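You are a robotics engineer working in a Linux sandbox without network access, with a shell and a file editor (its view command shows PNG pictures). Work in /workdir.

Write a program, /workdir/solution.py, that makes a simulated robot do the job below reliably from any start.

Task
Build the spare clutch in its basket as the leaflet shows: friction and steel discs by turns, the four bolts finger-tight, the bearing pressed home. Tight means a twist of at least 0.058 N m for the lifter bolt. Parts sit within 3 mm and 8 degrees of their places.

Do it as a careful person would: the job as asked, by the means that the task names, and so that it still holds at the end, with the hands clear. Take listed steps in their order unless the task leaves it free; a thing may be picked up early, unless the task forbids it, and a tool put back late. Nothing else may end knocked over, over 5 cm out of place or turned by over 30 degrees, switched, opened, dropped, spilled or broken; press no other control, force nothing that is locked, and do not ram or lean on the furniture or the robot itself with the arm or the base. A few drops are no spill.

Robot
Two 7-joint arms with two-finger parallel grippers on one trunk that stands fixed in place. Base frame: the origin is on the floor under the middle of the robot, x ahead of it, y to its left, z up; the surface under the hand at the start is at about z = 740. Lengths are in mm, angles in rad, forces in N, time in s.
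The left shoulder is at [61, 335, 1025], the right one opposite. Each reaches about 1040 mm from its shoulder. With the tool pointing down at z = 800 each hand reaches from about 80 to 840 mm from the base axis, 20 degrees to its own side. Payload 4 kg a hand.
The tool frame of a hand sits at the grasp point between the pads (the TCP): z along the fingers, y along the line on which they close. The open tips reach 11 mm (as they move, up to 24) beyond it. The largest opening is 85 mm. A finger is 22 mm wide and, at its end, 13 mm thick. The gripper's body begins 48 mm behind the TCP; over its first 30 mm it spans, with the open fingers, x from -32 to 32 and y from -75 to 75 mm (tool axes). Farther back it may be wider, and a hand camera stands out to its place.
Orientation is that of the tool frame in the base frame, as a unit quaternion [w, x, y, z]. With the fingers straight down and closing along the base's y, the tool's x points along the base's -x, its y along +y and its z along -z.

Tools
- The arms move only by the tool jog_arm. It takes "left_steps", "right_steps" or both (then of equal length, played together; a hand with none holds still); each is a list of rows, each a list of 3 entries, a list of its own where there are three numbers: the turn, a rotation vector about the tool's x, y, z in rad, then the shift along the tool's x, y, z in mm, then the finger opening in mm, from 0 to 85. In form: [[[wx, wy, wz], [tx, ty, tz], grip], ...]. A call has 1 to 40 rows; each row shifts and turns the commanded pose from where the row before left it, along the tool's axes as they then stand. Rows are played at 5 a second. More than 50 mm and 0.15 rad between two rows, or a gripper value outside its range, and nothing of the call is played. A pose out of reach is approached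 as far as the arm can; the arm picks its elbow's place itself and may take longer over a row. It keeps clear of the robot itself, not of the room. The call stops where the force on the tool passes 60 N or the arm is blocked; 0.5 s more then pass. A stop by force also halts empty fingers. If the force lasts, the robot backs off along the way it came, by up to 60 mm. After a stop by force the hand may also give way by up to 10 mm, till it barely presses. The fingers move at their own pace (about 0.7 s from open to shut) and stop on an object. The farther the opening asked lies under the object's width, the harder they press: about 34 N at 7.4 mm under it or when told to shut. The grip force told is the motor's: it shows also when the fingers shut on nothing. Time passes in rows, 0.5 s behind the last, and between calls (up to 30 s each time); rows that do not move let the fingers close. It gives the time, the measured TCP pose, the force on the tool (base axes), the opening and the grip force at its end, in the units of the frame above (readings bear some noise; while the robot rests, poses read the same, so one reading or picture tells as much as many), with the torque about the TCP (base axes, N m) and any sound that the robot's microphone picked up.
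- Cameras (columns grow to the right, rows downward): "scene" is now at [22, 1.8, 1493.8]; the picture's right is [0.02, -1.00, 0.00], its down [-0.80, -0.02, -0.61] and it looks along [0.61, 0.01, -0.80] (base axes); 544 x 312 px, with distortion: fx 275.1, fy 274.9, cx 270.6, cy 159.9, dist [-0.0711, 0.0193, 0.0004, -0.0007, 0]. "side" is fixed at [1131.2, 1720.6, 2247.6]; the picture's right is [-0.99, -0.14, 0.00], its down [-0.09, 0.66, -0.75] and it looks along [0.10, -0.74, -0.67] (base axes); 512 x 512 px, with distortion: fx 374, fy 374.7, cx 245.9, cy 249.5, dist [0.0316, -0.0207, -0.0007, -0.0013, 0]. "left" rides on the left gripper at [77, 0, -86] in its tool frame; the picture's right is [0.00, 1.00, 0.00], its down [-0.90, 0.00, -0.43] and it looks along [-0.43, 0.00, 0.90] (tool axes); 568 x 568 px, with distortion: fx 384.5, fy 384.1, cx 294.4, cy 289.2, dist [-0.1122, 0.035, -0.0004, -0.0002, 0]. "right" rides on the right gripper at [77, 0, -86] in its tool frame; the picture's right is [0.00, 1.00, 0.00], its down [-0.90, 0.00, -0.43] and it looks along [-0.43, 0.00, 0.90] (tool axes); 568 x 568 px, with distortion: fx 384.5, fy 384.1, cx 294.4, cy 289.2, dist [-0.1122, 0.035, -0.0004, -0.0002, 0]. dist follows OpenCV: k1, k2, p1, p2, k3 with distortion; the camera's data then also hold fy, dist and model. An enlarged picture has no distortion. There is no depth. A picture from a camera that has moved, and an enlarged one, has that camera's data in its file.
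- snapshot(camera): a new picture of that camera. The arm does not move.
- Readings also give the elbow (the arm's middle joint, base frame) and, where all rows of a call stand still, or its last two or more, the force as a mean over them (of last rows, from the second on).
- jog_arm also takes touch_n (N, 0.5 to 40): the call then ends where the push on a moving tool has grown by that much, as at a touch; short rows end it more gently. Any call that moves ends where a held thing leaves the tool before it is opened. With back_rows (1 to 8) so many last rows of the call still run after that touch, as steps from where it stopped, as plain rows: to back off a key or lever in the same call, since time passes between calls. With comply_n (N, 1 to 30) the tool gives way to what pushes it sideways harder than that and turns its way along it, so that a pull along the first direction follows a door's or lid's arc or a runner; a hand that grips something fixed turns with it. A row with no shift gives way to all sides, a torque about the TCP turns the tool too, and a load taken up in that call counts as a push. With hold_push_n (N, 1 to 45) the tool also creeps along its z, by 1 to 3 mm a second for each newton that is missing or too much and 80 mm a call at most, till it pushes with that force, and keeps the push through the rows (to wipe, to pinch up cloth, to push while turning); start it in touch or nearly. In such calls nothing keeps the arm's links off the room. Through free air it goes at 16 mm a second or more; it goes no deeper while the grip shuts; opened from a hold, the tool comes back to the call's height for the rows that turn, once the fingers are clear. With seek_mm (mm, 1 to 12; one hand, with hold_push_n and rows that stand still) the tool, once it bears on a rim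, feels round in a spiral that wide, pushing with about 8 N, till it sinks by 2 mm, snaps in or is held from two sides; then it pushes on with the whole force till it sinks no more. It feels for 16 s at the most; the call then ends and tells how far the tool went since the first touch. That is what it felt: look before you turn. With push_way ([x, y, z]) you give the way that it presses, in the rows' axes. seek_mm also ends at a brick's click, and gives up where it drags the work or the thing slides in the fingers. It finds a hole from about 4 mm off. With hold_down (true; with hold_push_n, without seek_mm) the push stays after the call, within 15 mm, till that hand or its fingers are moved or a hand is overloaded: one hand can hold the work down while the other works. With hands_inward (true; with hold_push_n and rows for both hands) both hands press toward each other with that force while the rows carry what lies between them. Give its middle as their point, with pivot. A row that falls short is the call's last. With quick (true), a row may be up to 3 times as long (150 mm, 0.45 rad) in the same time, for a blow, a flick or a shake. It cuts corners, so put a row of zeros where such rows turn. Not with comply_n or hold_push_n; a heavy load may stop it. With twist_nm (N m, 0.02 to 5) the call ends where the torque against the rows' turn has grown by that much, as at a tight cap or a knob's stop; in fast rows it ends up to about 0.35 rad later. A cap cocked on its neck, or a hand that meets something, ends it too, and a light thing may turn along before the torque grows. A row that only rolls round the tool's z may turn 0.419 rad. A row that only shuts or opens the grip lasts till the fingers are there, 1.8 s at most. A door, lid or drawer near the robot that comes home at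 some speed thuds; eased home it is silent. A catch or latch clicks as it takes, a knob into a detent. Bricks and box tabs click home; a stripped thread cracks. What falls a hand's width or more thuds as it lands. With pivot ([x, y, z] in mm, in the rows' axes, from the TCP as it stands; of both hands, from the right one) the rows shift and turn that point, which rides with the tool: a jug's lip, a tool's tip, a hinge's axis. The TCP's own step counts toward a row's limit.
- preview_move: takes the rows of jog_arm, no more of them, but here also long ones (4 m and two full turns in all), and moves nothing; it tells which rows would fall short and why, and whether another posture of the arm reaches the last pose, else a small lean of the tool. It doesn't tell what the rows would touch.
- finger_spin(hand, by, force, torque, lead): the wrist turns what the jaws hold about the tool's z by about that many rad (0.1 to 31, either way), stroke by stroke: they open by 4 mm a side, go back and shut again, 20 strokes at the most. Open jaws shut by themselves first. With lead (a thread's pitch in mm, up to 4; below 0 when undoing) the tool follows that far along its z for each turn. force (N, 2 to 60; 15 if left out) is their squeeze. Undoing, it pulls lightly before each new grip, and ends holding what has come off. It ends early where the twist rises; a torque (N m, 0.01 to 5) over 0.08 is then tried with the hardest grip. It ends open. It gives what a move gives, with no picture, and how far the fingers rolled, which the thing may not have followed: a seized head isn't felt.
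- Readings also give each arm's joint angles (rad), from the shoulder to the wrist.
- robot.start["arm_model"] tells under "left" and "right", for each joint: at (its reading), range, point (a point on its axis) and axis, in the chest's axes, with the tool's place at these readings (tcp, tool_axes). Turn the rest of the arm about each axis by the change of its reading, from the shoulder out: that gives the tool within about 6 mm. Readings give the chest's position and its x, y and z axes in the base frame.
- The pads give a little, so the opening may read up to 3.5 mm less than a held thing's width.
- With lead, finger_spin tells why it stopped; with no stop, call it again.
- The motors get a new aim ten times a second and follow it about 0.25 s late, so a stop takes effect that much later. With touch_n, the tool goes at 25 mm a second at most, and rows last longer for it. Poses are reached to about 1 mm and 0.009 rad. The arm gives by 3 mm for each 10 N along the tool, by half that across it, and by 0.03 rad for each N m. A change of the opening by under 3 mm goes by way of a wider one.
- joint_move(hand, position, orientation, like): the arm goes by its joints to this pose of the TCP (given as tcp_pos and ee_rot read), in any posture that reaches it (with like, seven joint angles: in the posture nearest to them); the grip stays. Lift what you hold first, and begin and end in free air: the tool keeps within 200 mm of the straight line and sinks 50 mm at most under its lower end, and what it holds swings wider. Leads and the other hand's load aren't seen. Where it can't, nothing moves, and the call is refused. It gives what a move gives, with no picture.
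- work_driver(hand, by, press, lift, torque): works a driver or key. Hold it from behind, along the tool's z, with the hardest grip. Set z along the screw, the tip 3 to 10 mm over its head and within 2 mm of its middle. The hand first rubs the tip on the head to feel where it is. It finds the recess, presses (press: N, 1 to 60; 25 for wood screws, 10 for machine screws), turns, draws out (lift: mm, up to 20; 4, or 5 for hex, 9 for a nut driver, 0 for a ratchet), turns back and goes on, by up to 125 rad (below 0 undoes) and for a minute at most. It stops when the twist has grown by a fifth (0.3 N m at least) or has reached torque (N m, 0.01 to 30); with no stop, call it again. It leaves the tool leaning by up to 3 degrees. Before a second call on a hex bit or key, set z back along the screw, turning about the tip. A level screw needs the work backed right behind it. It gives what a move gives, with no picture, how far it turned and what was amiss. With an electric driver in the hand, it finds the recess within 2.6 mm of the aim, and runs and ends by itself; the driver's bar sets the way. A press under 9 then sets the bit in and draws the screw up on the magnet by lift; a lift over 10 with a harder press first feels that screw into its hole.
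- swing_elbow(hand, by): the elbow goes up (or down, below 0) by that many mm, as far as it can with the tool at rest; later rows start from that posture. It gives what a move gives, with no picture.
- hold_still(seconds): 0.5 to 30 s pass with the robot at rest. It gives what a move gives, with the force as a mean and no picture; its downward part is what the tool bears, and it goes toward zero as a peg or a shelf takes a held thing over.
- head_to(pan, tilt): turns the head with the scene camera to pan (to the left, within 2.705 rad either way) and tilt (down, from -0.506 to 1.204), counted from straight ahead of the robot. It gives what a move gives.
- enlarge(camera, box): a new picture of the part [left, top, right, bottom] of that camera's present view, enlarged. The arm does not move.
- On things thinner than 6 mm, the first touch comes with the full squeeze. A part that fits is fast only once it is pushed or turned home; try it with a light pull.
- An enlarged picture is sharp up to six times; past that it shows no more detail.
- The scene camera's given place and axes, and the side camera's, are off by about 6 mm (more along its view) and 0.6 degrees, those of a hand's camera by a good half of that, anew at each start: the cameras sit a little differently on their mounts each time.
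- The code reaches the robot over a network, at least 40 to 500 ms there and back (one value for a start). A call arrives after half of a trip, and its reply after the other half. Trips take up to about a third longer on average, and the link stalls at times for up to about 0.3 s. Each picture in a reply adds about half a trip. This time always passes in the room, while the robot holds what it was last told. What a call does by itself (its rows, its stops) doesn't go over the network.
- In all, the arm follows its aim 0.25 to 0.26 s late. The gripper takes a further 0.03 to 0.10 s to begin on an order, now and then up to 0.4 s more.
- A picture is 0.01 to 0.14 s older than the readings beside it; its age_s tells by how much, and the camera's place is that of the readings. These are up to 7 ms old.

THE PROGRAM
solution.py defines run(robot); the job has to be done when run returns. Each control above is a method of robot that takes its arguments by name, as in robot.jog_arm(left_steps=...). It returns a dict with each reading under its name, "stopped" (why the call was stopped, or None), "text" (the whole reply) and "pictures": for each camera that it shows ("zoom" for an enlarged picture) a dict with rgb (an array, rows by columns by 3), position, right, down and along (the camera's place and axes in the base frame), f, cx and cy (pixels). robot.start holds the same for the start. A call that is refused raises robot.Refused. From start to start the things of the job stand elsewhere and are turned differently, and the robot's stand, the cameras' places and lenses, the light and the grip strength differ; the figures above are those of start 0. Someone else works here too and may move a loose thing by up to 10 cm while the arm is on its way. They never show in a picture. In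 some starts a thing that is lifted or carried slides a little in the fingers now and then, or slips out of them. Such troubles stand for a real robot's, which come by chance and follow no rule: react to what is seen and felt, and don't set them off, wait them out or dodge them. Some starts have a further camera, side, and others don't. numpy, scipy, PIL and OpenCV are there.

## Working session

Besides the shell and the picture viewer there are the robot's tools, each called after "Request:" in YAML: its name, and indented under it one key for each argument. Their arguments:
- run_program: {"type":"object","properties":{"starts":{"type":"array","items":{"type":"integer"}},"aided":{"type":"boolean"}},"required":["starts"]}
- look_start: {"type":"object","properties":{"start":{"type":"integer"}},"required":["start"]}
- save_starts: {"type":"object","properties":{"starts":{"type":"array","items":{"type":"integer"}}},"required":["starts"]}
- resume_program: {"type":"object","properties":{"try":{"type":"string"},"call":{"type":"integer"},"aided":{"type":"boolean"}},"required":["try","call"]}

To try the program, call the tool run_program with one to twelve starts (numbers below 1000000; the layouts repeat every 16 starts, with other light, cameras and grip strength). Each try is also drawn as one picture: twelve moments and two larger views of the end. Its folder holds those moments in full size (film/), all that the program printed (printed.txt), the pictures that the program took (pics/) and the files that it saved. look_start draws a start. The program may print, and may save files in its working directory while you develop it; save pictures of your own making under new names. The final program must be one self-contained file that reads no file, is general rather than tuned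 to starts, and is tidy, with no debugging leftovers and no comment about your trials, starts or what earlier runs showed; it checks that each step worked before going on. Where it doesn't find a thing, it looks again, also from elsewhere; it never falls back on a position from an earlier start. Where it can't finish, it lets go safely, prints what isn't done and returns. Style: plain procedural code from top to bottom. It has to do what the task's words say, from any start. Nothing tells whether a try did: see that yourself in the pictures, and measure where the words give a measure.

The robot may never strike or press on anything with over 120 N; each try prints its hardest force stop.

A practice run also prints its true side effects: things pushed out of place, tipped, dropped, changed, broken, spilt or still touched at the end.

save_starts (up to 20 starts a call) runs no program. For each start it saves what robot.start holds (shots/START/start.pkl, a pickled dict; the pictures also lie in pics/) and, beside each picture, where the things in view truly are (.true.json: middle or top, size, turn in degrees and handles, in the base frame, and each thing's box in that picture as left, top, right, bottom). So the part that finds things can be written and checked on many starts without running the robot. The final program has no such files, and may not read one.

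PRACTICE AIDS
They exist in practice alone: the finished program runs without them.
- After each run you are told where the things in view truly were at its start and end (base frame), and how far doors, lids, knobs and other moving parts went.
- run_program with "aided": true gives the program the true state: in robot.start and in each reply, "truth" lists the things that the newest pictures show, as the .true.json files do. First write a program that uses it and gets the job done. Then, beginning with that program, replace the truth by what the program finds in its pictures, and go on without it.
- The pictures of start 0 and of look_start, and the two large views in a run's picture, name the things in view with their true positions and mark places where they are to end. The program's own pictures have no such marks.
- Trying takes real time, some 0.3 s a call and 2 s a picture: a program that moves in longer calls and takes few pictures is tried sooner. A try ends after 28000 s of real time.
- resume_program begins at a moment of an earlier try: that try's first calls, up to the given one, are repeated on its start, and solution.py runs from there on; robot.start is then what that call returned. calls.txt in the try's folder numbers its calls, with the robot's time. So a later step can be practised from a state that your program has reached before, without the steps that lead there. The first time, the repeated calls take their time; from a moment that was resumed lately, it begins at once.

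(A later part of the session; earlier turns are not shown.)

View /workdir/out/a.png

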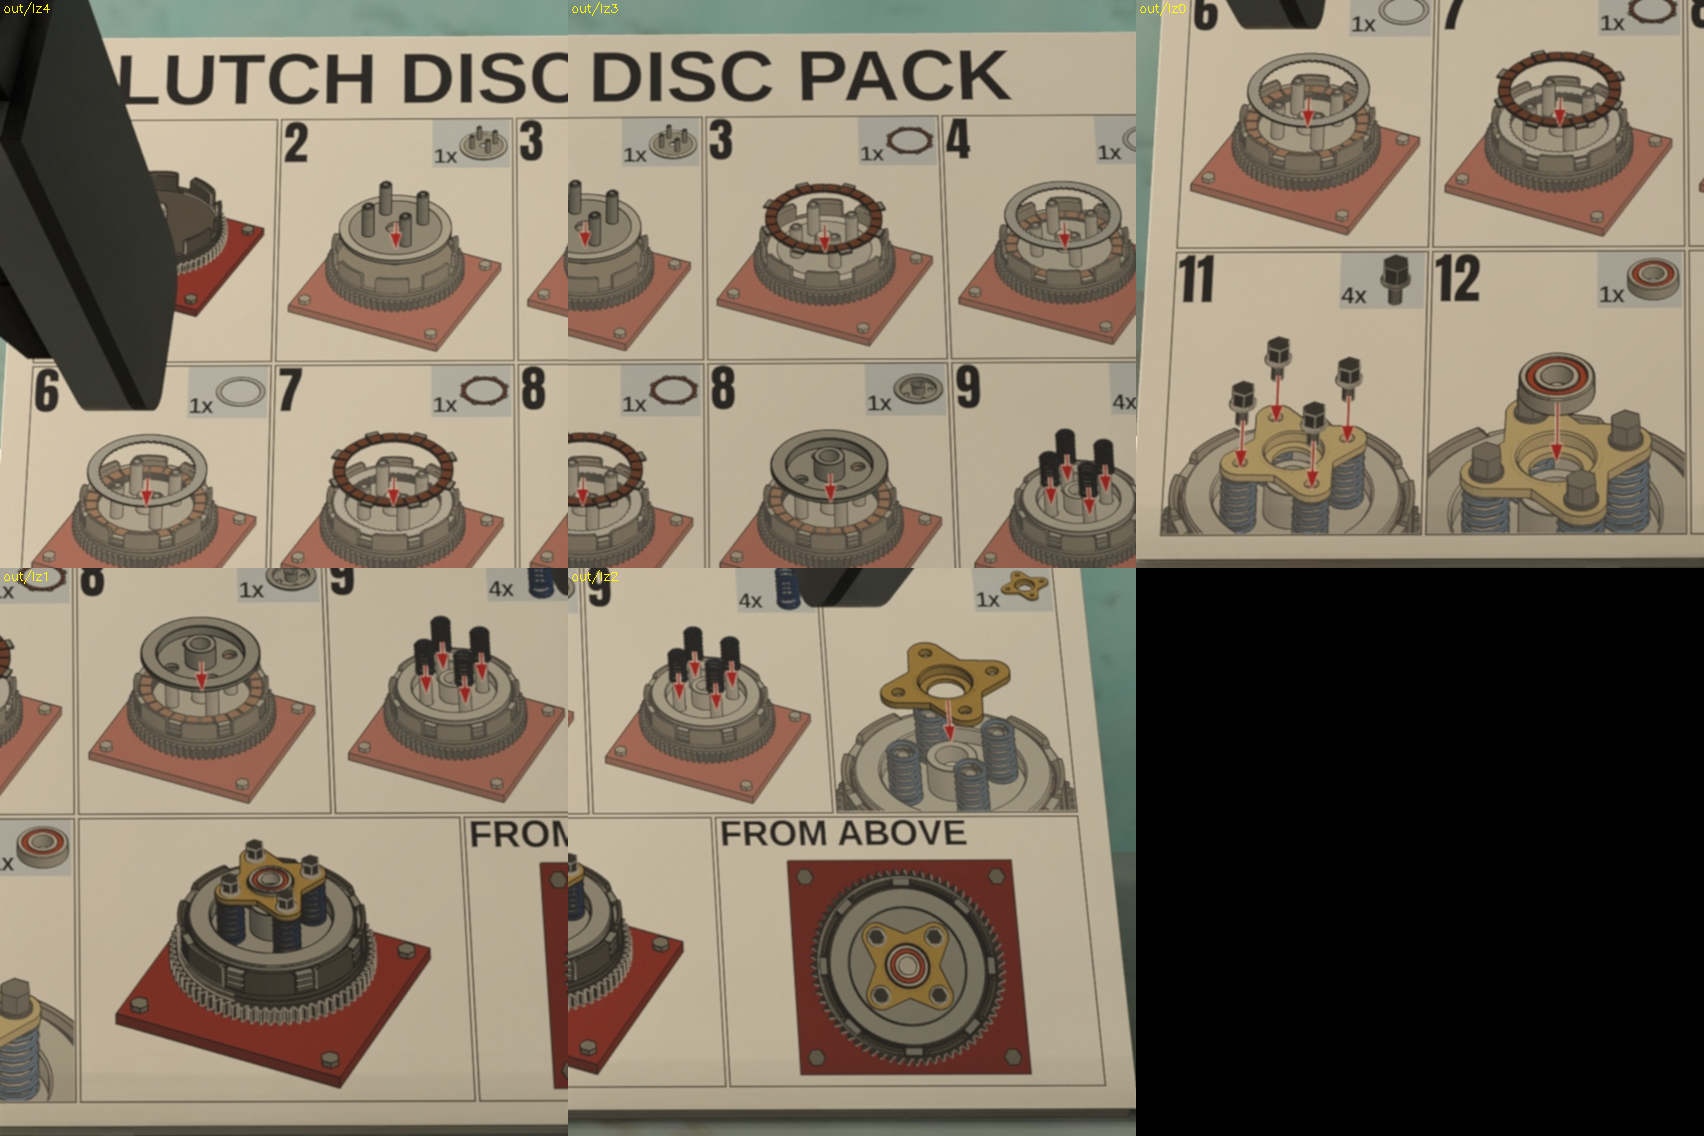

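View /workdir/out/b.png

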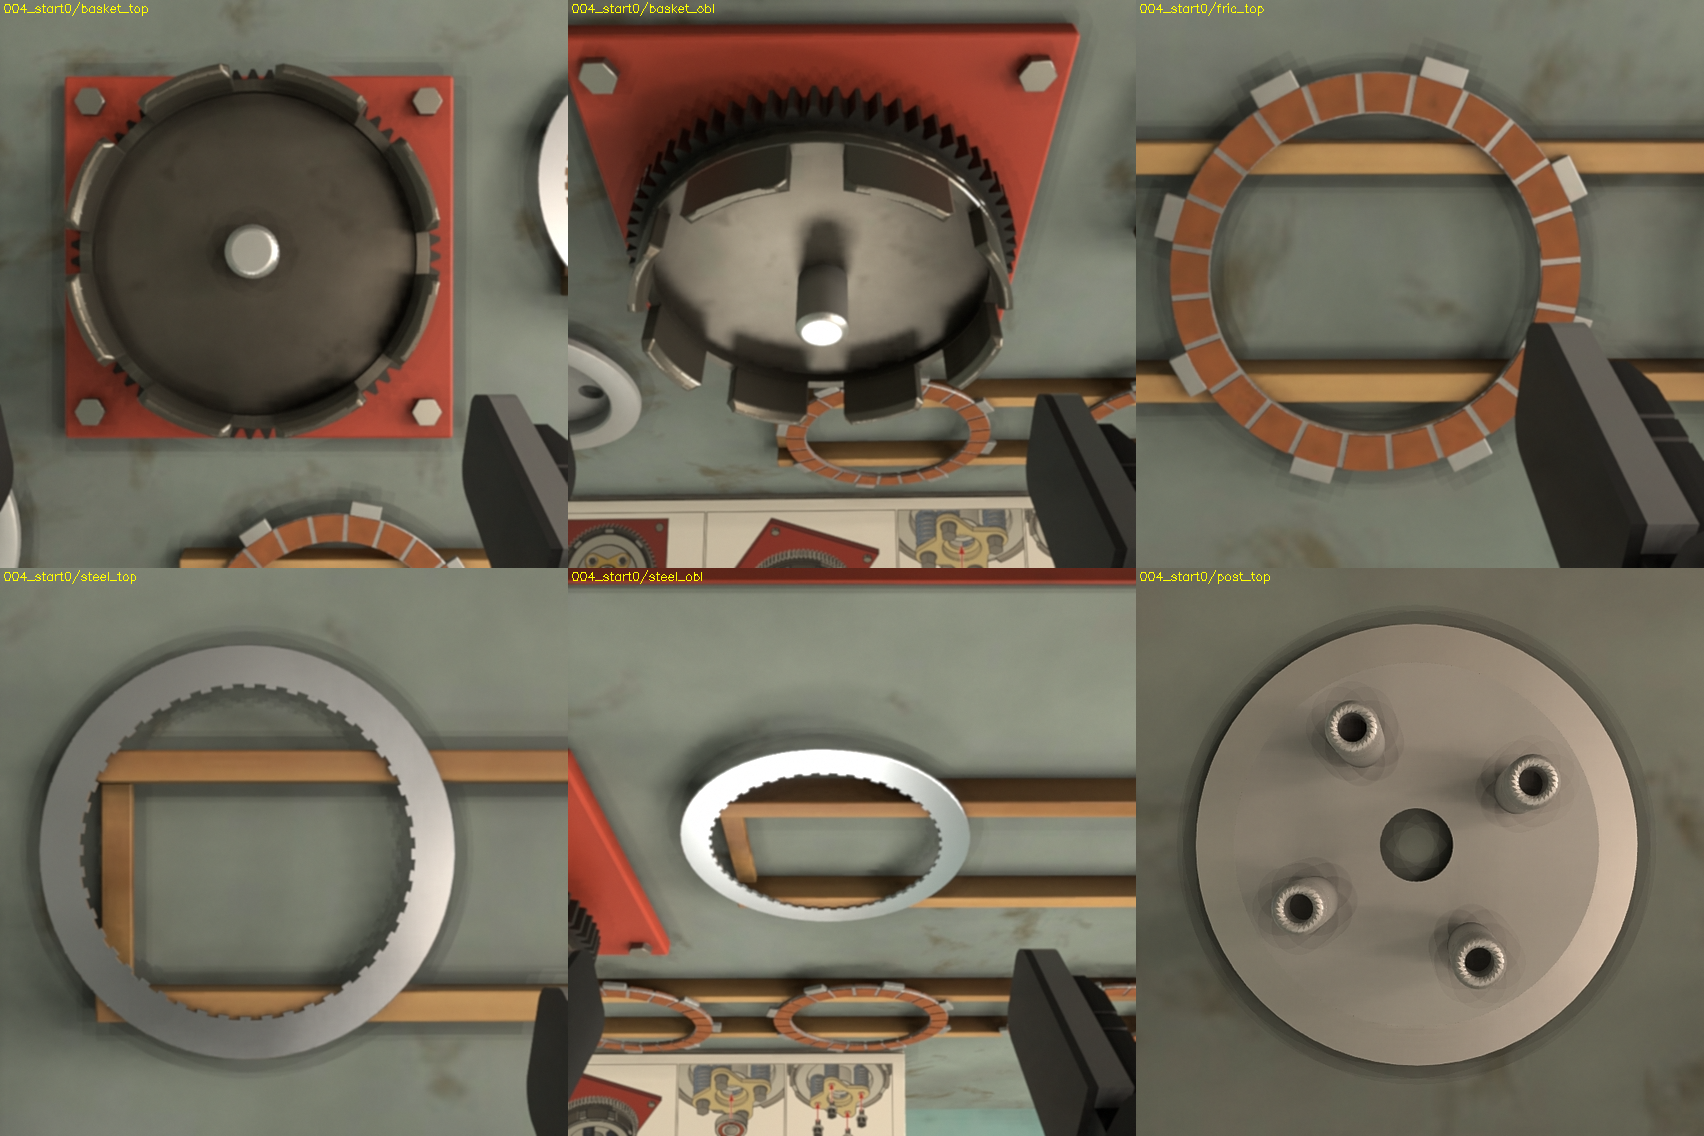

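View /workdir/out/c.png

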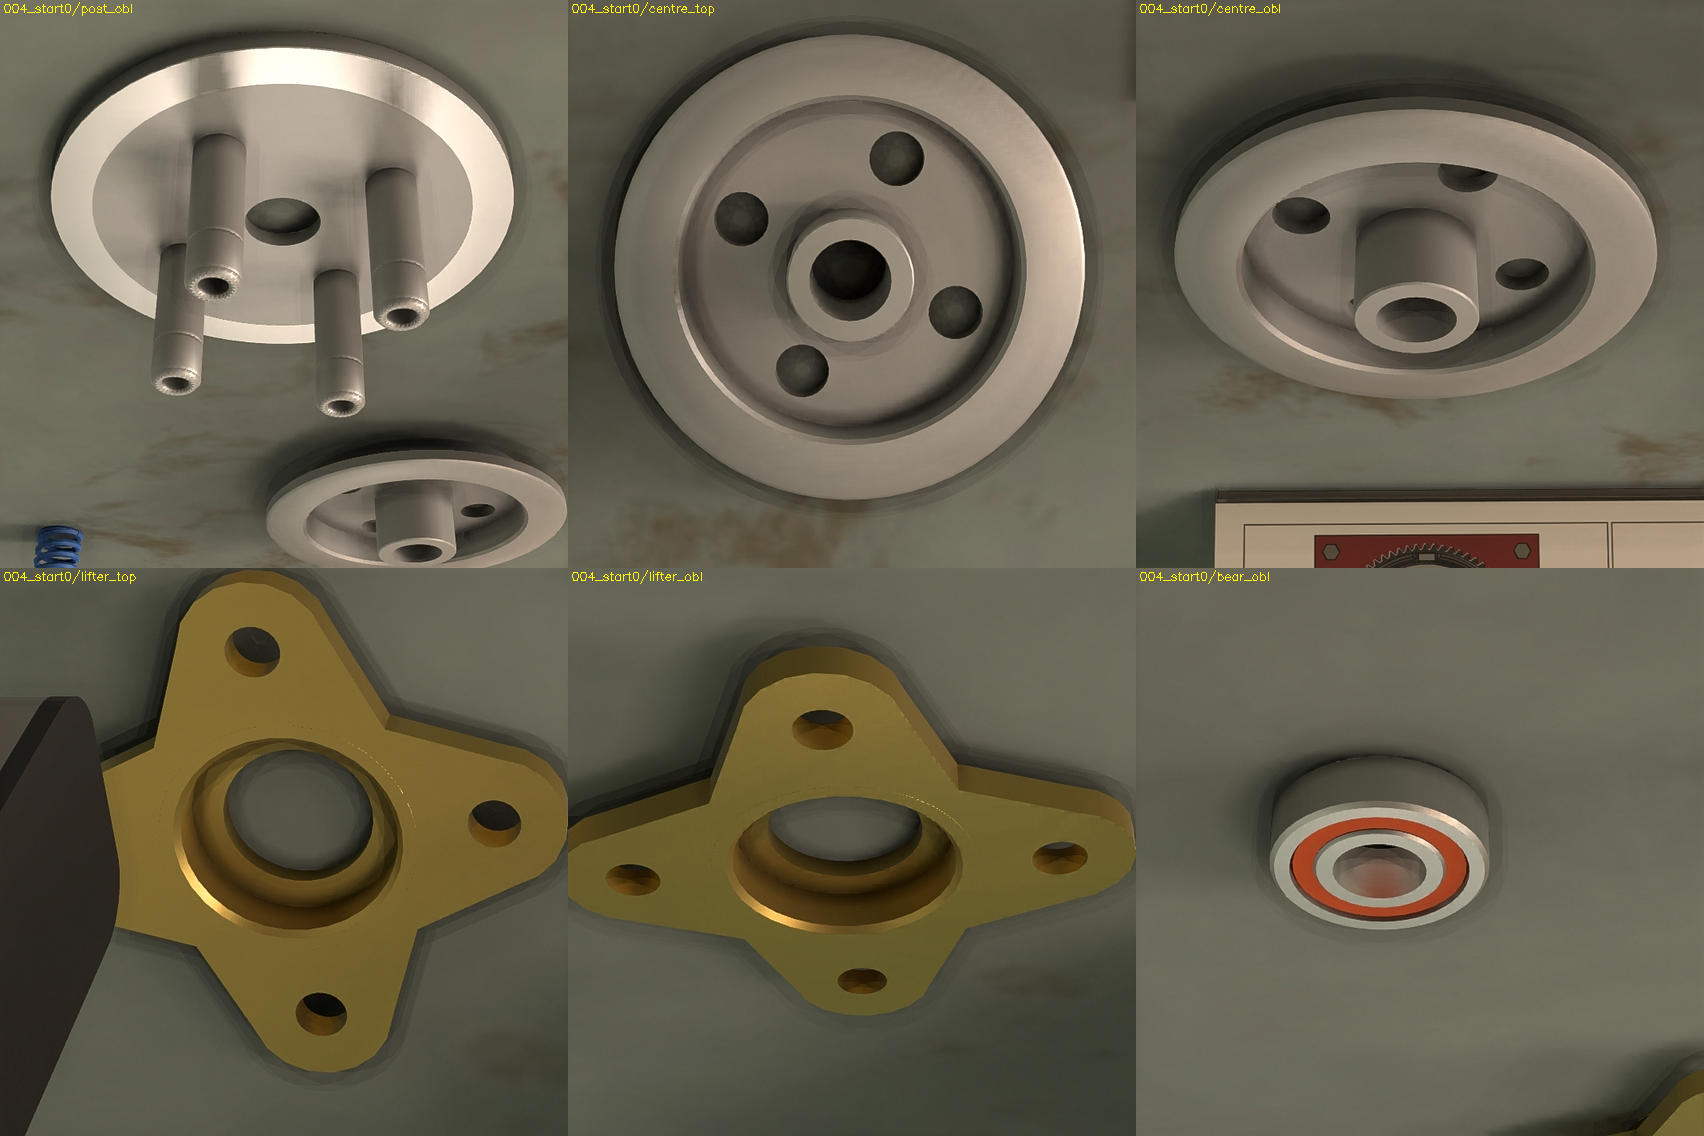

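View /workdir/out/d.png

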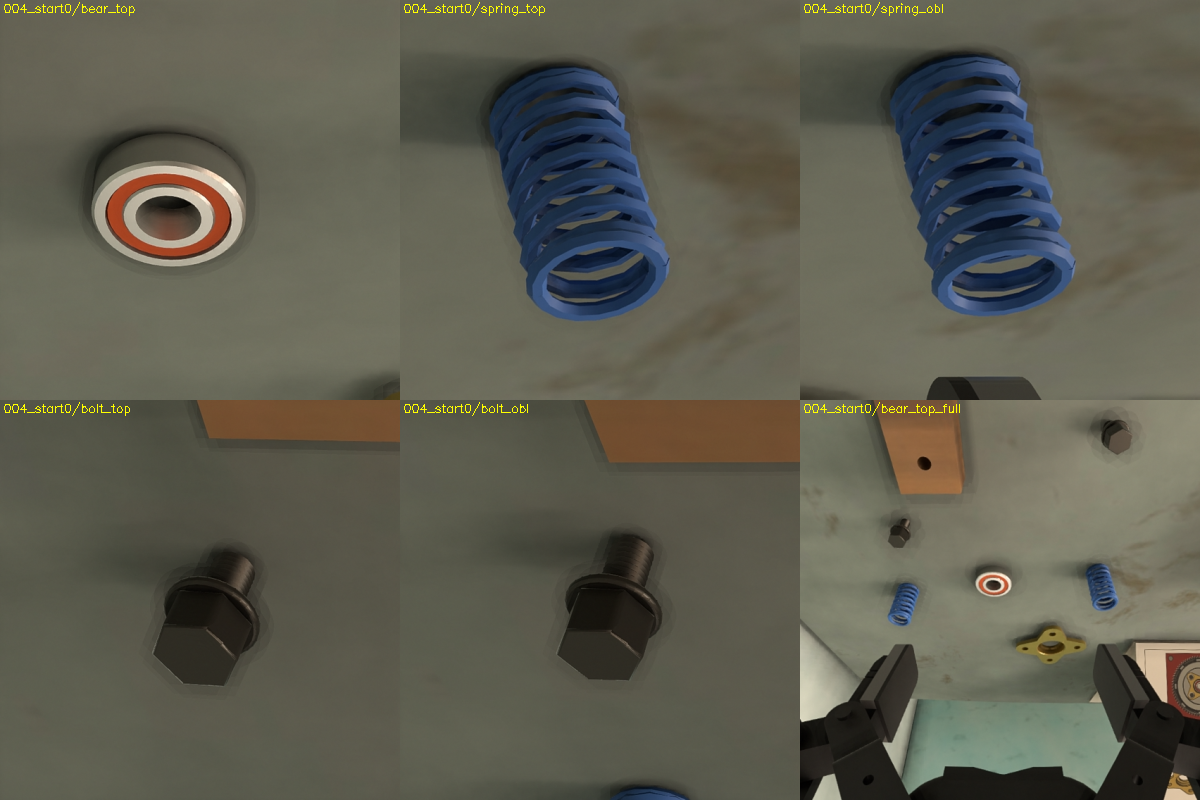

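```bash
cd /workdir; cat > tools/geo.py <<'E'
import numpy as np, cv2, pickle, sys
sys.path.insert(0,'/workdir/tools')
from base import *
def L(f): return pickle.load(open(f,'rb'))
def ray(pic,uv):
    uv=np.atleast_2d(np.asarray(uv,float))
    K=np.array([[pic['f'],0,pic['cx']],[0,pic.get('fy',pic['f']),pic['cy']],[0,0,1]])
    d=pic.get('dist'); 
    n=cv2.undistortPoints(uv.reshape(-1,1,2),K,np.array(d) if d is not None else None).reshape(-1,2)
    v=n[:,:1]*pic['right']+n[:,1:]*pic['down']+pic['along']
    return v/np.linalg.norm(v,axis=1,keepdims=True)
def onz(pic,uv,z):
    v=ray(pic,uv); return pic['position']+v*((z-pic['position'][2])/v[:,2])[:,None]
def tri(obs):
    A=np.zeros((3,3));b=np.zeros(3)
    for pic,uv in obs:
        v=ray(pic,uv)[0];M=np.eye(3)-np.outer(v,v);A+=M;b+=M@pic['position']
    return np.linalg.solve(A,b)
E
python3 - <<'E'
import sys; sys.path.insert(0,'/workdir/tools')
from geo import *
np.set_printoptions(precision=1,suppress=True)
R='/workdir/runs/004_start0/'
bt,bo=L(R+'basket_top.pkl'),L(R+'basket_obl.pkl')
print({k:v for k,v in bt.items() if k!='rgb'})
o=np.array([568,0])
print('shaft top',tri([(bt,[251,251]),(bo,np.array([822,332])-o)]))
print('bolt',tri([(bt,[90,101]),(bo,np.array([597,78])-o)]),tri([(bt,[427,101]),(bo,np.array([1039,76])-o)]))
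print('corner',tri([(bt,[453,76]),(bo,np.array([1080,34])-o)]))
print('finger top',tri([(bt,[228,66]),(bo,np.array([787,186])-o)]),tri([(bt,[277,65]),(bo,np.array([848,185])-o)]))
print('slot bottom',tri([(bt,[232,80]),(bo,np.array([790,144])-o)]))
print('shaft base',onz(bo,np.array([[822,275]])-o,760),onz(bo,np.array([[822,275]])-o,765))
pt,po=L(R+'post_top.pkl'),L(R+'post_obl.pkl')
o=np.array([1136,568])
for a,b in [([1352,727],[213,285]),([1534,781],[402,316]),([1301,908],[176,384]),([1479,960],[341,408]),([1416,845],[283,221])]:
    print('post',tri([(pt,np.array(a)-o),(po,b)]))
print('post dia',np.diff(onz(pt,np.array([[1328,727],[1377,727]])-o,778),axis=0),'hole',np.diff(onz(pt,np.array([[1338,727],[1367,727]])-o,780),axis=0))
print('plate dia',np.diff(onz(pt,np.array([[1196,845],[1637,845]])-o,744),axis=0),'hole',np.diff(onz(pt,np.array([[1380,845],[1453,845]])-o,744),axis=0))
ct,co=L(R+'centre_top.pkl'),L(R+'centre_obl.pkl')
o1=np.array([568,0]);o2=np.array([1136,0])
for a,b in [([851,280],[1416,319]),([741,218],[1301,215]),([955,312],[1522,274])]:
    print('centre',tri([(ct,np.array(a)-o1),(co,np.array(b)-o2)]))
print('hub dia',np.diff(onz(ct,np.array([[788,280],[914,280]])-o1,764),axis=0),np.diff(onz(ct,np.array([[810,280],[892,280]])-o1,764),axis=0),'holes',np.diff(onz(ct,np.array([[714,218],[769,218]])-o1,743),axis=0))
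for z in (752,754,756,758): print(z,'flange',onz(ct,np.array([[615,267],[1085,267],[674,267],[1027,267],[850,35],[850,499]])-o1,z)[:,:2].ravel(), onz(co,np.array([[1416,110],[1416,398]])-o2,z)[:,0])
ft=L(R+'fric_top.pkl'); o=np.array([1136,0])
print('fric',onz(ft,np.array([[1171,275],[1210,275],[1540,275],[1580,275],[1425,57],[1469,69]])-o,755))
st=L(R+'steel_top.pkl'); o=np.array([0,568])
print('steel',onz(st,np.array([[40,852],[80,852],[84,852],[411,852],[415,852],[455,852],[500,751],[500,781],[500,989],[500,1019]])-o,754))
lt,lo=L(R+'lifter_top.pkl'),L(R+'lifter_obl.pkl'); o1=np.array([0,568]);o2=np.array([568,568])
for a,b in [([252,652],[822,730]),([494,823],[1060,858]),([321,1014],[862,981]),([288,838],[846,865]),([389,715],[958,789])]:
    print('lifter',tri([(lt,np.array(a)-o1),(lo,np.array(b)-o2)]),onz(lt,np.array(a)-o1,749))
print('hole',np.diff(onz(lt,np.array([[225,652],[280,652]])-o1,749),axis=0),'pocket',np.diff(onz(lt,np.array([[173,838],[403,838]])-o1,749),axis=0))
b=L(R+'bear_obl.pkl'); o=np.array([1136,568])
print('bearing',onz(b,np.array([[1270,865],[1292,867],[1315,868],[1333,870],[1426,870],[1446,868],[1469,867],[1489,865]])-o,748))
s=L(R+'spring_obl.pkl'); k=568/400
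print('spring',onz(s,np.array([[132,285],[152,283],[255,268],[274,265]])*k,772))
s=L(R+'bolt_obl.pkl')
print('bolt',onz(s,np.array([[157,253],[176,226],[212,225],[242,253],[229,280],[186,279]])*k,761))
E
```

```text
{'position': array([544.3,  21.2, 999.6]), 'right': array([-0.,  1., -0.]), 'down': array([1., 0., 0.]), 'along': array([ 0., -0., -1.]), 'f': 660.6, 'cx': 282.7, 'cy': 285.9, 'age_s': 0.018}
shaft top [534.8  10.2 798.6]
bolt [476.2 -53.5 751.2] [476.2  73.6 751.2]
corner [465.6  84.  747. ]
finger top [478.2   3.1 797.5] [477.9  18.  797.6]
slot bottom [477.6   3.  781.4]
shaft base [[550.7   9.3 760. ]] [[545.3   9.6 765. ]]
post [ 460.  -180.5  777.8]
post [ 470.5 -144.6  777.8]
post [ 495.8 -190.5  778.1]
post [ 505.9 -155.2  778.5]
post [ 483.2 -167.8  743.9]
post dia [[-0.   9.7  0. ]] hole [[-0.   5.7  0. ]]
plate dia [[ -0.3 101.7   0. ]] hole [[-0.1 16.8  0. ]]
centre [ 640.7 -123.8  762.4]
centre [ 629.9 -147.9  743.4]
centre [651.2 -99.8 743.1]
hub dia [[-0.  25.7  0. ]] [[-0.  16.7  0. ]] holes [[-0.  12.3  0. ]]
752 flange [ 639.7 -174.4  639.5  -72.9  639.7 -161.7  639.5  -85.4  590.1 -123.8
  691.4 -123.5] [591.1 691.8]
754 flange [ 639.4 -174.   639.2  -73.4  639.3 -161.4  639.2  -85.8  590.2 -123.9
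  690.6 -123.5] [589.2 688.3]
756 flange [ 639.1 -173.5  638.9  -73.9  639.  -161.   638.9  -86.2  590.4 -123.9
  689.8 -123.5] [587.2 684.7]
758 flange [ 638.7 -173.1  638.6  -74.4  638.7 -160.7  638.6  -86.6  590.5 -123.9
  689.1 -123.6] [585.2 681.2]
fric [[683.2 132.6 755. ]
 [683.2 142.5 755. ]
 [683.3 226.7 755. ]
 [683.3 236.9 755. ]
 [628.2 195.9 755. ]
 [631.2 206.8 755. ]]
steel [[505.9 116.5 754. ]
 [505.9 126.5 754. ]
 [505.9 127.5 754. ]
 [505.9 209.7 754. ]
 [505.9 210.7 754. ]
 [505.9 220.8 754. ]
 [480.4 232.1 754. ]
 [488.  232.1 754. ]
 [540.4 232.2 754. ]
 [547.9 232.2 754. ]]
lifter [ 757.  -280.6  748. ] [[ 756.1 -279.5  749. ]]
lifter [ 781.1 -252.3  747.5] [[ 779.7 -251.3  749. ]]
lifter [ 809.6 -276.2  747.3] [[ 807.9 -275.   749. ]]
lifter [ 783.2 -278.3  747.2] [[ 781.7 -277.2  749. ]]
lifter [ 765.4 -264.9  749. ] [[ 764.6 -263.5  749. ]]
hole [[0.  6.6 0. ]] pocket [[ 0.1 28.8  0. ]]
bearing [[ 687.5 -348.7  748. ]
 [ 687.9 -346.1  748. ]
 [ 688.1 -343.3  748. ]
 [ 688.5 -341.1  748. ]
 [ 688.5 -329.7  748. ]
 [ 688.1 -327.3  748. ]
 [ 687.9 -324.5  748. ]
 [ 687.5 -322.1  748. ]]
spring [[ 677.3 -269.4  772. ]
 [ 676.9 -267.1  772. ]
 [ 673.4 -255.8  772. ]
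 [ 672.7 -253.7  772. ]]
bolt [[ 638.9 -394.7  761. ]
 [ 633.9 -390.6  761. ]
 [ 633.7 -386.   761. ]
 [ 638.9 -383.8  761. ]
 [ 644.1 -387.1  761. ]
 [ 643.9 -392.7  761. ]]
```

```bash
cd /workdir; cat > tools/kin.py <<'E'
import numpy as np, pickle
from scipy.spatial.transform import Rotation as Rot
def fk(m,q,chest=np.array([0,0,1024.8])):
    R=np.eye(3);t=np.zeros(3);pts=[];axs=[]
    for a,p,at,qi in zip(m['axis'],m['point'],m['at'],q):
        a=np.array(a);a=a/np.linalg.norm(a);p=np.array(p)
        pts.append(R@p+t+chest);axs.append(R@a)
        Q=Rot.from_rotvec(a*(qi-at)).as_matrix()
        t=R@(p-Q@p)+t;R=R@Q
    return R@np.array(m['tcp'])+t+chest,R@np.array(m['tool_axes']).T,np.array(pts),np.array(axs)
E
python3 - <<'E'
import sys; sys.path.insert(0,'/workdir/tools')
from geo import *; from kin import *
np.set_printoptions(precision=1,suppress=True,linewidth=150)
s=L('/workdir/shots/0/start.pkl')
for h in ('left','right'):
    m=s['arm_model'][h]
    p,R,pts,ax=fk(m,np.zeros(7)); print(h,p,'\n',R,'\n',pts,'\n',ax)
print(fk(s['arm_model']['left'],[-0.56, 0.347, -0.625, 1.494, 0.204, 1.367, 3.065])[0],[481.4, 379.3, 1050.0])
for i in range(1,5):
    t=L(f'/workdir/shots/{i}/start.pkl')
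    for h in ('left','right'): print(fk(s['arm_model'][h],t[h+'_joint angles'])[0]-t[h+'_tcp_pos'], t['pictures'][h]['f'], t['pictures'][h]['cx'],t['pictures'][h]['dist'][0]*100)
r=s['pictures']['right']
print('table corners',onz(r,[[95,152],[168,487],[560,150]],740))
print('floor/wall',onz(r,[[197,0],[207,145]],0))
l=L('/workdir/runs/003_start0/scene.pkl')
print('table corners scene',onz(l,[[121,205],[448,210],[173,95],[400,91]],740))
l=L('/workdir/runs/003_start0/leaf_left.pkl'); z=L('/workdir/runs/003_start0/leaf_scene.pkl')
print('leaflet',tri([(l,[28,183]),(z,[434,296])]),tri([(l,[462,181]),(z,[93,291])]))
print('leaflet top',onz(z,[[76,26],[456,29]],1000),onz(l,[[250,469]],1000),onz(z,[[76,26],[456,29]],1010),onz(l,[[250,469]],1010))
sd=s['pictures']['side']
print('partition',onz(sd,[[272,420],[298,424]],0), [onz(sd,[[287,325],[321,320],[262,129],[283,128]],z) for z in (1100,1200,1300)])
E
```

```text
left [  60.   328.7 2069.4] 
 [[-1. -0.  0.]
 [ 0. -1.  0.]
 [ 0.  0.  1.]] 
 [[  60.   330.   896.4]
 [  60.   335.3 1024.8]
 [  60.   341.8 1235.2]
 [  60.   335.4 1445.6]
 [  60.1  329.  1654.1]
 [  60.   328.8 1759.9]
 [  60.   328.7 1927.4]] 
 [[ 0.  0. -1.]
 [ 0.  1.  0.]
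 [ 0.  0.  1.]
 [ 0.  1.  0.]
 [ 0.  0.  1.]
 [ 0.  1. -0.]
 [ 0.  0.  1.]]
right [  60.  -328.8 2069.4] 
 [[-1.  0.  0.]
 [-0. -1. -0.]
 [ 0. -0.  1.]] 
 [[  60.  -330.   896.4]
 [  60.1 -335.4 1024.8]
 [  59.9 -341.8 1235.2]
 [  60.  -335.5 1445.6]
 [  60.1 -329.  1654. ]
 [  60.  -328.9 1759.9]
 [  60.  -328.8 1927.4]] 
 [[ 0.  0.  1.]
 [-0.  1.  0.]
 [ 0.  0. -1.]
 [-0.  1.  0.]
 [-0.  0. -1.]
 [-0.  1.  0.]
 [-0.  0. -1.]]
[ 481.2  378.9 1049.8] [481.4, 379.3, 1050.0]
[-0.4 -0.3 -0.1] 384.5 294.4 -11.219999999999999
[ 0.1 -0.   0.2] 384.5 294.4 -11.219999999999999
[-0.  -0.1 -0.1] 384.5 294.4 -11.219999999999999
[ 0.3 -0.5  0.1] 384.5 294.4 -11.219999999999999
[ 0.3 -0.8  0.1] 384.5 294.4 -11.219999999999999
[-0.3  0.8 -0.3] 384.5 294.4 -11.219999999999999
[ 0.3 -0.1  0.3] 384.5 294.4 -11.219999999999999
[-0.2  0.2  0. ] 384.5 294.4 -11.219999999999999
table corners [[ 409.2 -536.2  740. ]
 [ 976.5 -536.6  740. ]
 [ 404.2   -2.5  740. ]]
floor/wall [[  90.4 -565.6    0. ]
 [ 463.2 -567.     0. ]]
table corners scene [[ 409.   477.3  740. ]
 [ 413.3 -541.2  740. ]
 [ 935.5  438.8  740. ]
 [ 988.3 -542.2  740. ]]
leaflet [ 774.7 -197.6  746.8] [786.9 224.1 736.5]
leaflet top [[ 932.5  223.3 1000. ]
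 [ 935.7 -196.6 1000. ]] [[ 900.9   15.2 1000. ]] [[ 914.1  218.8 1010. ]
 [ 917.2 -192.6 1010. ]] [[1039.2   -0.  1010. ]]
partition [[1115.3  710.6    0. ]
 [ 961.1  712.3    0. ]] [array([[1098.1,  845. , 1100. ],
       [ 971.4,  803.5, 1100. ],
       [1376.3, -857.3, 1100. ],
       [1228.1, -895. , 1100. ]]), array([[1101. ,  921.3, 1200. ],
       [ 985.3,  883.4, 1200. ],
       [1355. , -632.7, 1200. ],
       [1219.6, -667. , 1200. ]]), array([[1103.9,  997.6, 1300. ],
       [ 999.2,  963.3, 1300. ],
       [1333.6, -408.1, 1300. ],
       [1211.2, -439.1, 1300. ]])]
```

```bash
cd /workdir; cat > tools/base.py <<'E'
import numpy as np, cv2, pickle, time
from scipy.spatial.transform import Rotation as Rot
np.set_printoptions(precision=2,suppress=True,linewidth=170)
S = {}
CAM=np.array([77,0,-86.])
def quat2R(q): return Rot.from_quat([q[1],q[2],q[3],q[0]]).as_matrix()
def R2quat(R):
    q=Rot.from_matrix(R).as_quat(); return [float(q[3]),float(q[0]),float(q[1]),float(q[2])]
def down(yaw,tilt=0.):
    return Rot.from_euler('z',yaw).as_matrix() @ np.diag([-1.,1.,-1.]) @ Rot.from_euler('y',tilt).as_matrix()
def pose(h):
    r=S['r']; return np.array(r[h+'_tcp_pos']), quat2R(r[h+'_ee_rot'])
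def init(robot,model=None):
    S['r']=robot.start; S['robot']=robot
    S['model']=robot.start.get('arm_model') or pickle.load(open('/workdir/shots/0/start.pkl','rb'))['arm_model']
    S['cmd']={h:pose(h) for h in ('left','right')}
    S['g']={h:min(85,robot.start[h+'_grip_width']) for h in ('left','right')}
def rep(h,tag=''):
    r=S['r']; p,R=pose(h); pc,Rc=S['cmd'][h]
    print(tag,h[0],'p',p,'err',p-pc,'rerr',Rot.from_matrix(R@Rc.T).as_rotvec()*1000,'F',r[h+'_force'],'M',r[h+'_moment'],'w',r[h+'_grip_width'],r[h+'_grasp_force'],'el',r[h+'_elbow'],'q',np.array(r[h+'_joint angles']),r['stopped'] or '','t',r['time_s'])
def rows_to(p0,R0,p1,R1,g,step=45,astep=0.14):
    rv=Rot.from_matrix(R0.T@R1).as_rotvec()
    n=max(1,int(np.ceil(max(np.linalg.norm(p1-p0)/step,np.linalg.norm(rv)/astep))))
    rows=[];R=R0
    for i in range(n):
        rows.append([[float(x) for x in rv/n],[float(x) for x in R.T@(p1-p0)/n],float(g)])
        R=R@Rot.from_rotvec(rv/n).as_matrix()
    return rows
def go(h,p=None,R=None,g=None,step=45,tag='go',still=0,**kw):
    p0,R0=S['cmd'][h]
    p=p0 if p is None else np.array(p,float); R=R0 if R is None else R; g=S['g'][h] if g is None else g
    rows=rows_to(p0,R0,p,R,g,step)+[[[0,0,0],[0,0,0],float(g)]]*still
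    r=S['r']=S['robot'].jog_arm(**{h+'_steps':rows},**kw)
    S['g'][h]=g
    S['cmd'][h]=pose(h) if r['stopped'] else (p,R)
    rep(h,tag)
    return r
def fk(h,q):
    m=S['model'][h]; chest=np.array([0,0,1024.8])
    R=np.eye(3);t=np.zeros(3);pts=[];axs=[]
    for a,p,at,qi in zip(m['axis'],m['point'],m['at'],q):
        a=np.array(a);a=a/np.linalg.norm(a);p=np.array(p)
        pts.append(R@p+t+chest);axs.append(R@a)
        Q=Rot.from_rotvec(a*(qi-at)).as_matrix()
        t=R@(p-Q@p)+t;R=R@Q
    return R@np.array(m['tcp'])+t+chest,R@np.array(m['tool_axes']).T,np.array(pts),np.array(axs)
def ik(h,p,R,q0,elbow_y):
    from scipy.optimize import least_squares
    rg=np.array(S['model'][h]['range'])+[0.06,-0.06]
    def f(q):
        pp,RR,pts,_=fk(h,q)
        return np.r_[pp-p,Rot.from_matrix(RR@R.T).as_rotvec()*300,0.01*(pts[3,1]-elbow_y),0.2*q[2]]
    best=None
    for q7 in (q0[6],-2,0,2):
        q=np.clip(np.r_[q0[:6],q7],rg[:,0]+1e-3,rg[:,1]-1e-3)
        s=least_squares(f,q,bounds=rg.T)
        if best is None or s.cost<best.cost-0.05: best=s
    return best.x,np.linalg.norm(best.fun[:6])
def jm(h,p,R,tag='jm'):
    p=np.array(p,float)
    sg=1 if h=='left' else -1
    q,e=ik(h,p,R,np.array(S['r'][h+'_joint angles']),sg*335+0.3*(p[1]-sg*335))
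    print('ik',q,round(e,2))
    r=S['r']=S['robot'].joint_move(hand=h,position=[float(x) for x in p],orientation=R2quat(R),like=[float(x) for x in q])
    S['cmd'][h]=pose(h) if r['stopped'] else (p,R)
    rep(h,tag); return r
def save(name,pic):
    cv2.imwrite(name+'.png',pic['rgb'][:,:,::-1]); pickle.dump(pic,open(name+'.pkl','wb'))
def proj(pic,P):
    P=np.atleast_2d(np.asarray(P,float))-pic['position']
    x=P@pic['right'];y=P@pic['down'];z=P@pic['along']
    x,y=x/z,y/z
    d=pic.get('dist')
    if d is not None:
        r2=x*x+y*y; k=1+d[0]*r2+d[1]*r2*r2+d[4]*r2**3
        x,y=x*k+2*d[2]*x*y+d[3]*(r2+2*x*x), y*k+d[2]*(r2+2*y*y)+2*d[3]*x*y
    return np.stack([pic['f']*x+pic['cx'],pic.get('fy',pic['f'])*y+pic['cy']],-1)
def vcam(h):
    p,R=pose(h)
    return dict(position=p+R@CAM,right=R[:,1],down=R@[-.903,0,-.43],along=R@[-.43,0,.903],f=384.5,cx=294.4,cy=289.2,dist=[-0.1122,0.035,0,0,0])
def zoom(h,P,rad,name):
    pic=vcam(h)
    c=proj(pic,P)[0]; d=(np.array(P)-pic['position'])@pic['along']; s=rad*pic['f']/d
    b=[int(max(0,c[0]-s)),int(max(0,c[1]-s)),int(min(568,c[0]+s)),int(min(568,c[1]+s))]
    r=S['robot'].enlarge(camera=h,box=b); z=r['pictures']['zoom']; z['tool']=pose(h); z['truth']=r.get('truth'); save(name,z)
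    return z
def snap(h,name):
    r=S['robot'].snapshot(camera=h); z=r['pictures'][h]
    if h in S['cmd']: z['tool']=pose(h)
    z['truth']=r.get('truth'); save(name,z); return z
def lookpose(P,d,yaw,tilt):
    R=down(yaw,tilt); return np.array(P)-R@np.array([-0.43,0,0.903])*d-R@CAM,R
def truth(name):
    r=S['robot'].snapshot(camera='scene')
    T=r['truth']; T=T['things'] if isinstance(T,dict) else T
    for t in T:
        if name in t['name']: print('  truth',{k:v for k,v in t.items() if k not in('box','size')})
E
cat tools/base.py > solution.py; cat >> solution.py <<'E'
def run(robot):
    init(robot)
    B=np.array([535,10,780.])
    i=0
    for yaw,tilt in [(0.3,0.2),(1.57,0.1),(3.14,-0.2),(4.7,0.1),(4.7,-0.3),(3.14,0.0)]:
        p,R=lookpose(B,220,yaw,tilt)
        jm('left',p,R)
        zoom('left',B,100,'calL%d'%i); i+=1
    # precision of small steps
    jm('left',[500,100,900],down(1.57))
    for d in ([0.3,0,0],[0.3,0,0],[0.3,0,0],[-0.3,0,0],[-0.3,0,0],[0,0.5,0],[0,-0.5,0],[0,0,-40],[0,0,40],[60,0,0],[-60,0,0]):
        go('left',S['cmd']['left'][0]+d)
    S['r']=robot.hold_still(seconds=2); rep('left','hold')
    go('left',R=down(3.0)); go('left',R=down(4.7)); go('left',R=down(3.0)); go('left',R=down(1.57))
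    # finger shape seen by the other hand
    P=np.array([500,100,900.])
    R=down(1.57,-1.1); p=P-R@np.array([-0.43,0,0.903])*250-R@CAM
    jm('right',p,R)
    for g in (85,62,20,0):
        go('left',g=g); zoom('right',P+[0,0,20],70,'fing%d'%g); 
        snap('left','own%d'%g)
    zoom('right',P+[0,0,100],160,'hand_a')
    go('left',R=down(3.14),g=62); zoom('right',P+[0,0,20],70,'fing_side'); zoom('right',P+[0,0,100],160,'hand_b')
    go('left',R=down(4.71),g=85); zoom('right',P+[0,0,100],160,'hand_c')
    print(S['r']['text'])
E
```

```text
(no output)
```

Request:
run_program:
  starts: [0]
  aided: true

```text
start 0: the program ran to its end; ended at 98 s after 48 calls; force stops 0; side effects: none; picture: runs/005_start0/film.png
truly, at the start (base frame, mm): four-post plate middle [485.0, -167.0, 760.0], turned -17.0 degrees; friction disc middle [685.0, 340.0, 753.0], turned -68.0 degrees; plain steel disc middle [509.0, 388.0, 749.0], turned -80.0 degrees; friction disc middle [685.0, 195.0, 753.0], turned -62.0 degrees; plain steel disc middle [506.0, 178.0, 753.0], turned -91.0 degrees; friction disc middle [685.0, 50.0, 753.0], turned -56.0 degrees; clutch centre middle [643.0, -123.0, 752.0], turned 21.0 degrees; lifter plate middle [786.0, -278.0, 744.0], turned -130.0 degrees; clutch spring middle [492.0, -268.0, 756.0], turned -57.0 degrees; clutch spring middle [682.0, -256.0, 756.0], turned 116.0 degrees; clutch spring middle [434.0, -307.0, 756.0], turned 55.0 degrees; clutch spring middle [707.0, -407.0, 756.0], turned 109.0 degrees; lifter bolt middle [424.0, -397.0, 751.0], turned 94.0 degrees; lifter bolt middle [506.0, -428.0, 751.0], turned 153.0 degrees; lifter bolt middle [640.0, -391.0, 751.0], turned 147.0 degrees; lifter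 bolt middle [582.0, -275.0, 751.0], turned 125.0 degrees
truly, at the end (base frame, mm): four-post plate middle [485.0, -167.0, 760.0], turned -17.0 degrees; friction disc middle [685.0, 340.0, 753.0], turned -68.0 degrees; plain steel disc middle [509.0, 388.0, 749.0], turned -80.0 degrees; friction disc middle [685.0, 195.0, 753.0], turned -62.0 degrees; plain steel disc middle [506.0, 178.0, 753.0], turned -91.0 degrees; friction disc middle [685.0, 50.0, 753.0], turned -56.0 degrees; clutch centre middle [643.0, -123.0, 752.0], turned 21.0 degrees; lifter plate middle [786.0, -278.0, 744.0], turned -130.0 degrees; clutch spring middle [492.0, -268.0, 756.0], turned -57.0 degrees; clutch spring middle [434.0, -307.0, 756.0], turned 55.0 degrees; clutch spring middle [707.0, -407.0, 756.0], turned 109.0 degrees; orange ball bearing middle [692.0, -335.0, 744.0], turned 106.0 degrees; clutch leaflet middle [874.0, 20.0, 873.0], turned -90.0 degrees
 -0.29]  t 66.4
go l p [500.  100.  900.3] err [-0.3  0.   0.3] rerr [-1.42 -4.24 -2.03] F [0.3, 0.6, -0.6] M [-0.02, -0.01, -0.01] w 85.1 0.0 el [289.6, 271.1, 1373.7] q [ 0.29  0.6  -0.3   1.55  0.2   1.02  0.93]  t 69.5
ik [ 0.32  0.74  0.42  1.89  1.68 -1.41  2.57] 0.0
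jm r p [500.1 -38.4 935.9] err [ 0.21 -0.02 -0.31] rerr [-3.64 -0.47 -1.15] F [1.4, -0.3, 0.5] M [-0.02, -0.02, 0.02] w 85.0 0.1 el [331.2, -241.2, 1334.9] q [ 0.33  0.74  0.45  1.89  1.67 -1.42  2.57]  t 80.5
go l p [499.9 100.  900.4] err [-0.4  0.   0.4] rerr [-1.42 -4.24 -0.62] F [0.4, 0.5, -0.2] M [0.02, 0.0, -0.01] w 85.1 0.0 el [289.6, 271.1, 1373.7] q [ 0.29  0.6  -0.3   1.55  0.2   1.02  0.93]  t 81.5
go l p [499.9 100.  900.4] err [-0.4  0.   0.4] rerr [-1.42 -4.24 -0.62] F [-0.5, 0.0, -0.3] M [0.02, -0.01, 0.01] w 62.3 0.0 el [289.6, 271.1, 1373.7] q [ 0.29  0.6  -0.3   1.55  0.2   1.02  0.93]  t 83.8
go l p [499.9 100.  900.4] err [-0.4  0.   0.4] rerr [-1.42 -4.24 -0.62] F [0.5, 0.0, 0.3] M [0.0, 0.02, -0.01] w 20.0 0.0 el [289.6, 271.1, 1373.7] q [ 0.29  0.6  -0.3   1.55  0.2   1.02  0.93]  t 86.3
go l p [499.9 100.  900.4] err [-0.4  0.   0.4] rerr [-1.42 -4.24 -0.62] F [0.2, -0.3, 1.1] M [-0.03, -0.01, 0.02] w 0.0 26.5 el [289.6, 271.1, 1373.7] q [ 0.29  0.6  -0.3   1.55  0.2   1.02  0.93]  t 88.6
go l p [500.4 100.5 901.1] err [0.1 0.5 1.1] rerr [-4.    0.    5.59] F [0.7, -0.3, -0.4] M [-0.05, 0.04, 0.01] w 62.8 0.0 el [258.2, 217.3, 1379.1] q [ 0.54  0.58  0.1   1.56 -0.07  1.01 -0.42]  t 93.4
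go l p [501.  100.  900.2] err [0.7 0.  0.2] rerr [0.   2.83 5.22] F [-0.4, 0.2, -0.6] M [-0.05, 0.01, 0.0] w 85.3 0.1 el [236.6, 157.0, 1367.6] q [ 0.81  0.62  0.53  1.56 -0.34  1.06 -1.76]  t 97.8
time_s: 97.8
left_tcp_pos: [501.0, 100.0, 900.2]
left_ee_rot: [-0.001, 0.706, 0.708, -0.001]
left_force: [-0.4, 0.2, -0.6]
left_moment: [-0.05, 0.01, 0.0]
left_grip_width: 85.3
left_grasp_force: 0.1
left_joint angles: [0.806, 0.618, 0.531, 1.56, -0.344, 1.061, -1.758]
left_elbow: [236.6, 157.0, 1367.6]
right_tcp_pos: [500.3, -38.6, 935.7]
right_ee_rot: [0.371, -0.602, 0.603, 0.37]
right_force: [0.7, -0.8, -0.4]
right_moment: [-0.04, -0.02, 0.01]
right_grip_width: 85.0
right_grasp_force: 0.0
right_joint angles: [0.328, 0.745, 0.44, 1.887, 1.667, -1.424, 2.576]
right_elbow: [334.7, -242.3, 1329.8]
left joints allow a turn about the tool's z of: [5.934, -1.92]
chest position: [0.1, 0.1, 1024.8]
chest axes: [[1.0, 0.0, 0.0], [0.0, 1.0, 0.0], [0.0, 0.0, 1.0]]
head pan, tilt: [0.023, 0.92]
```

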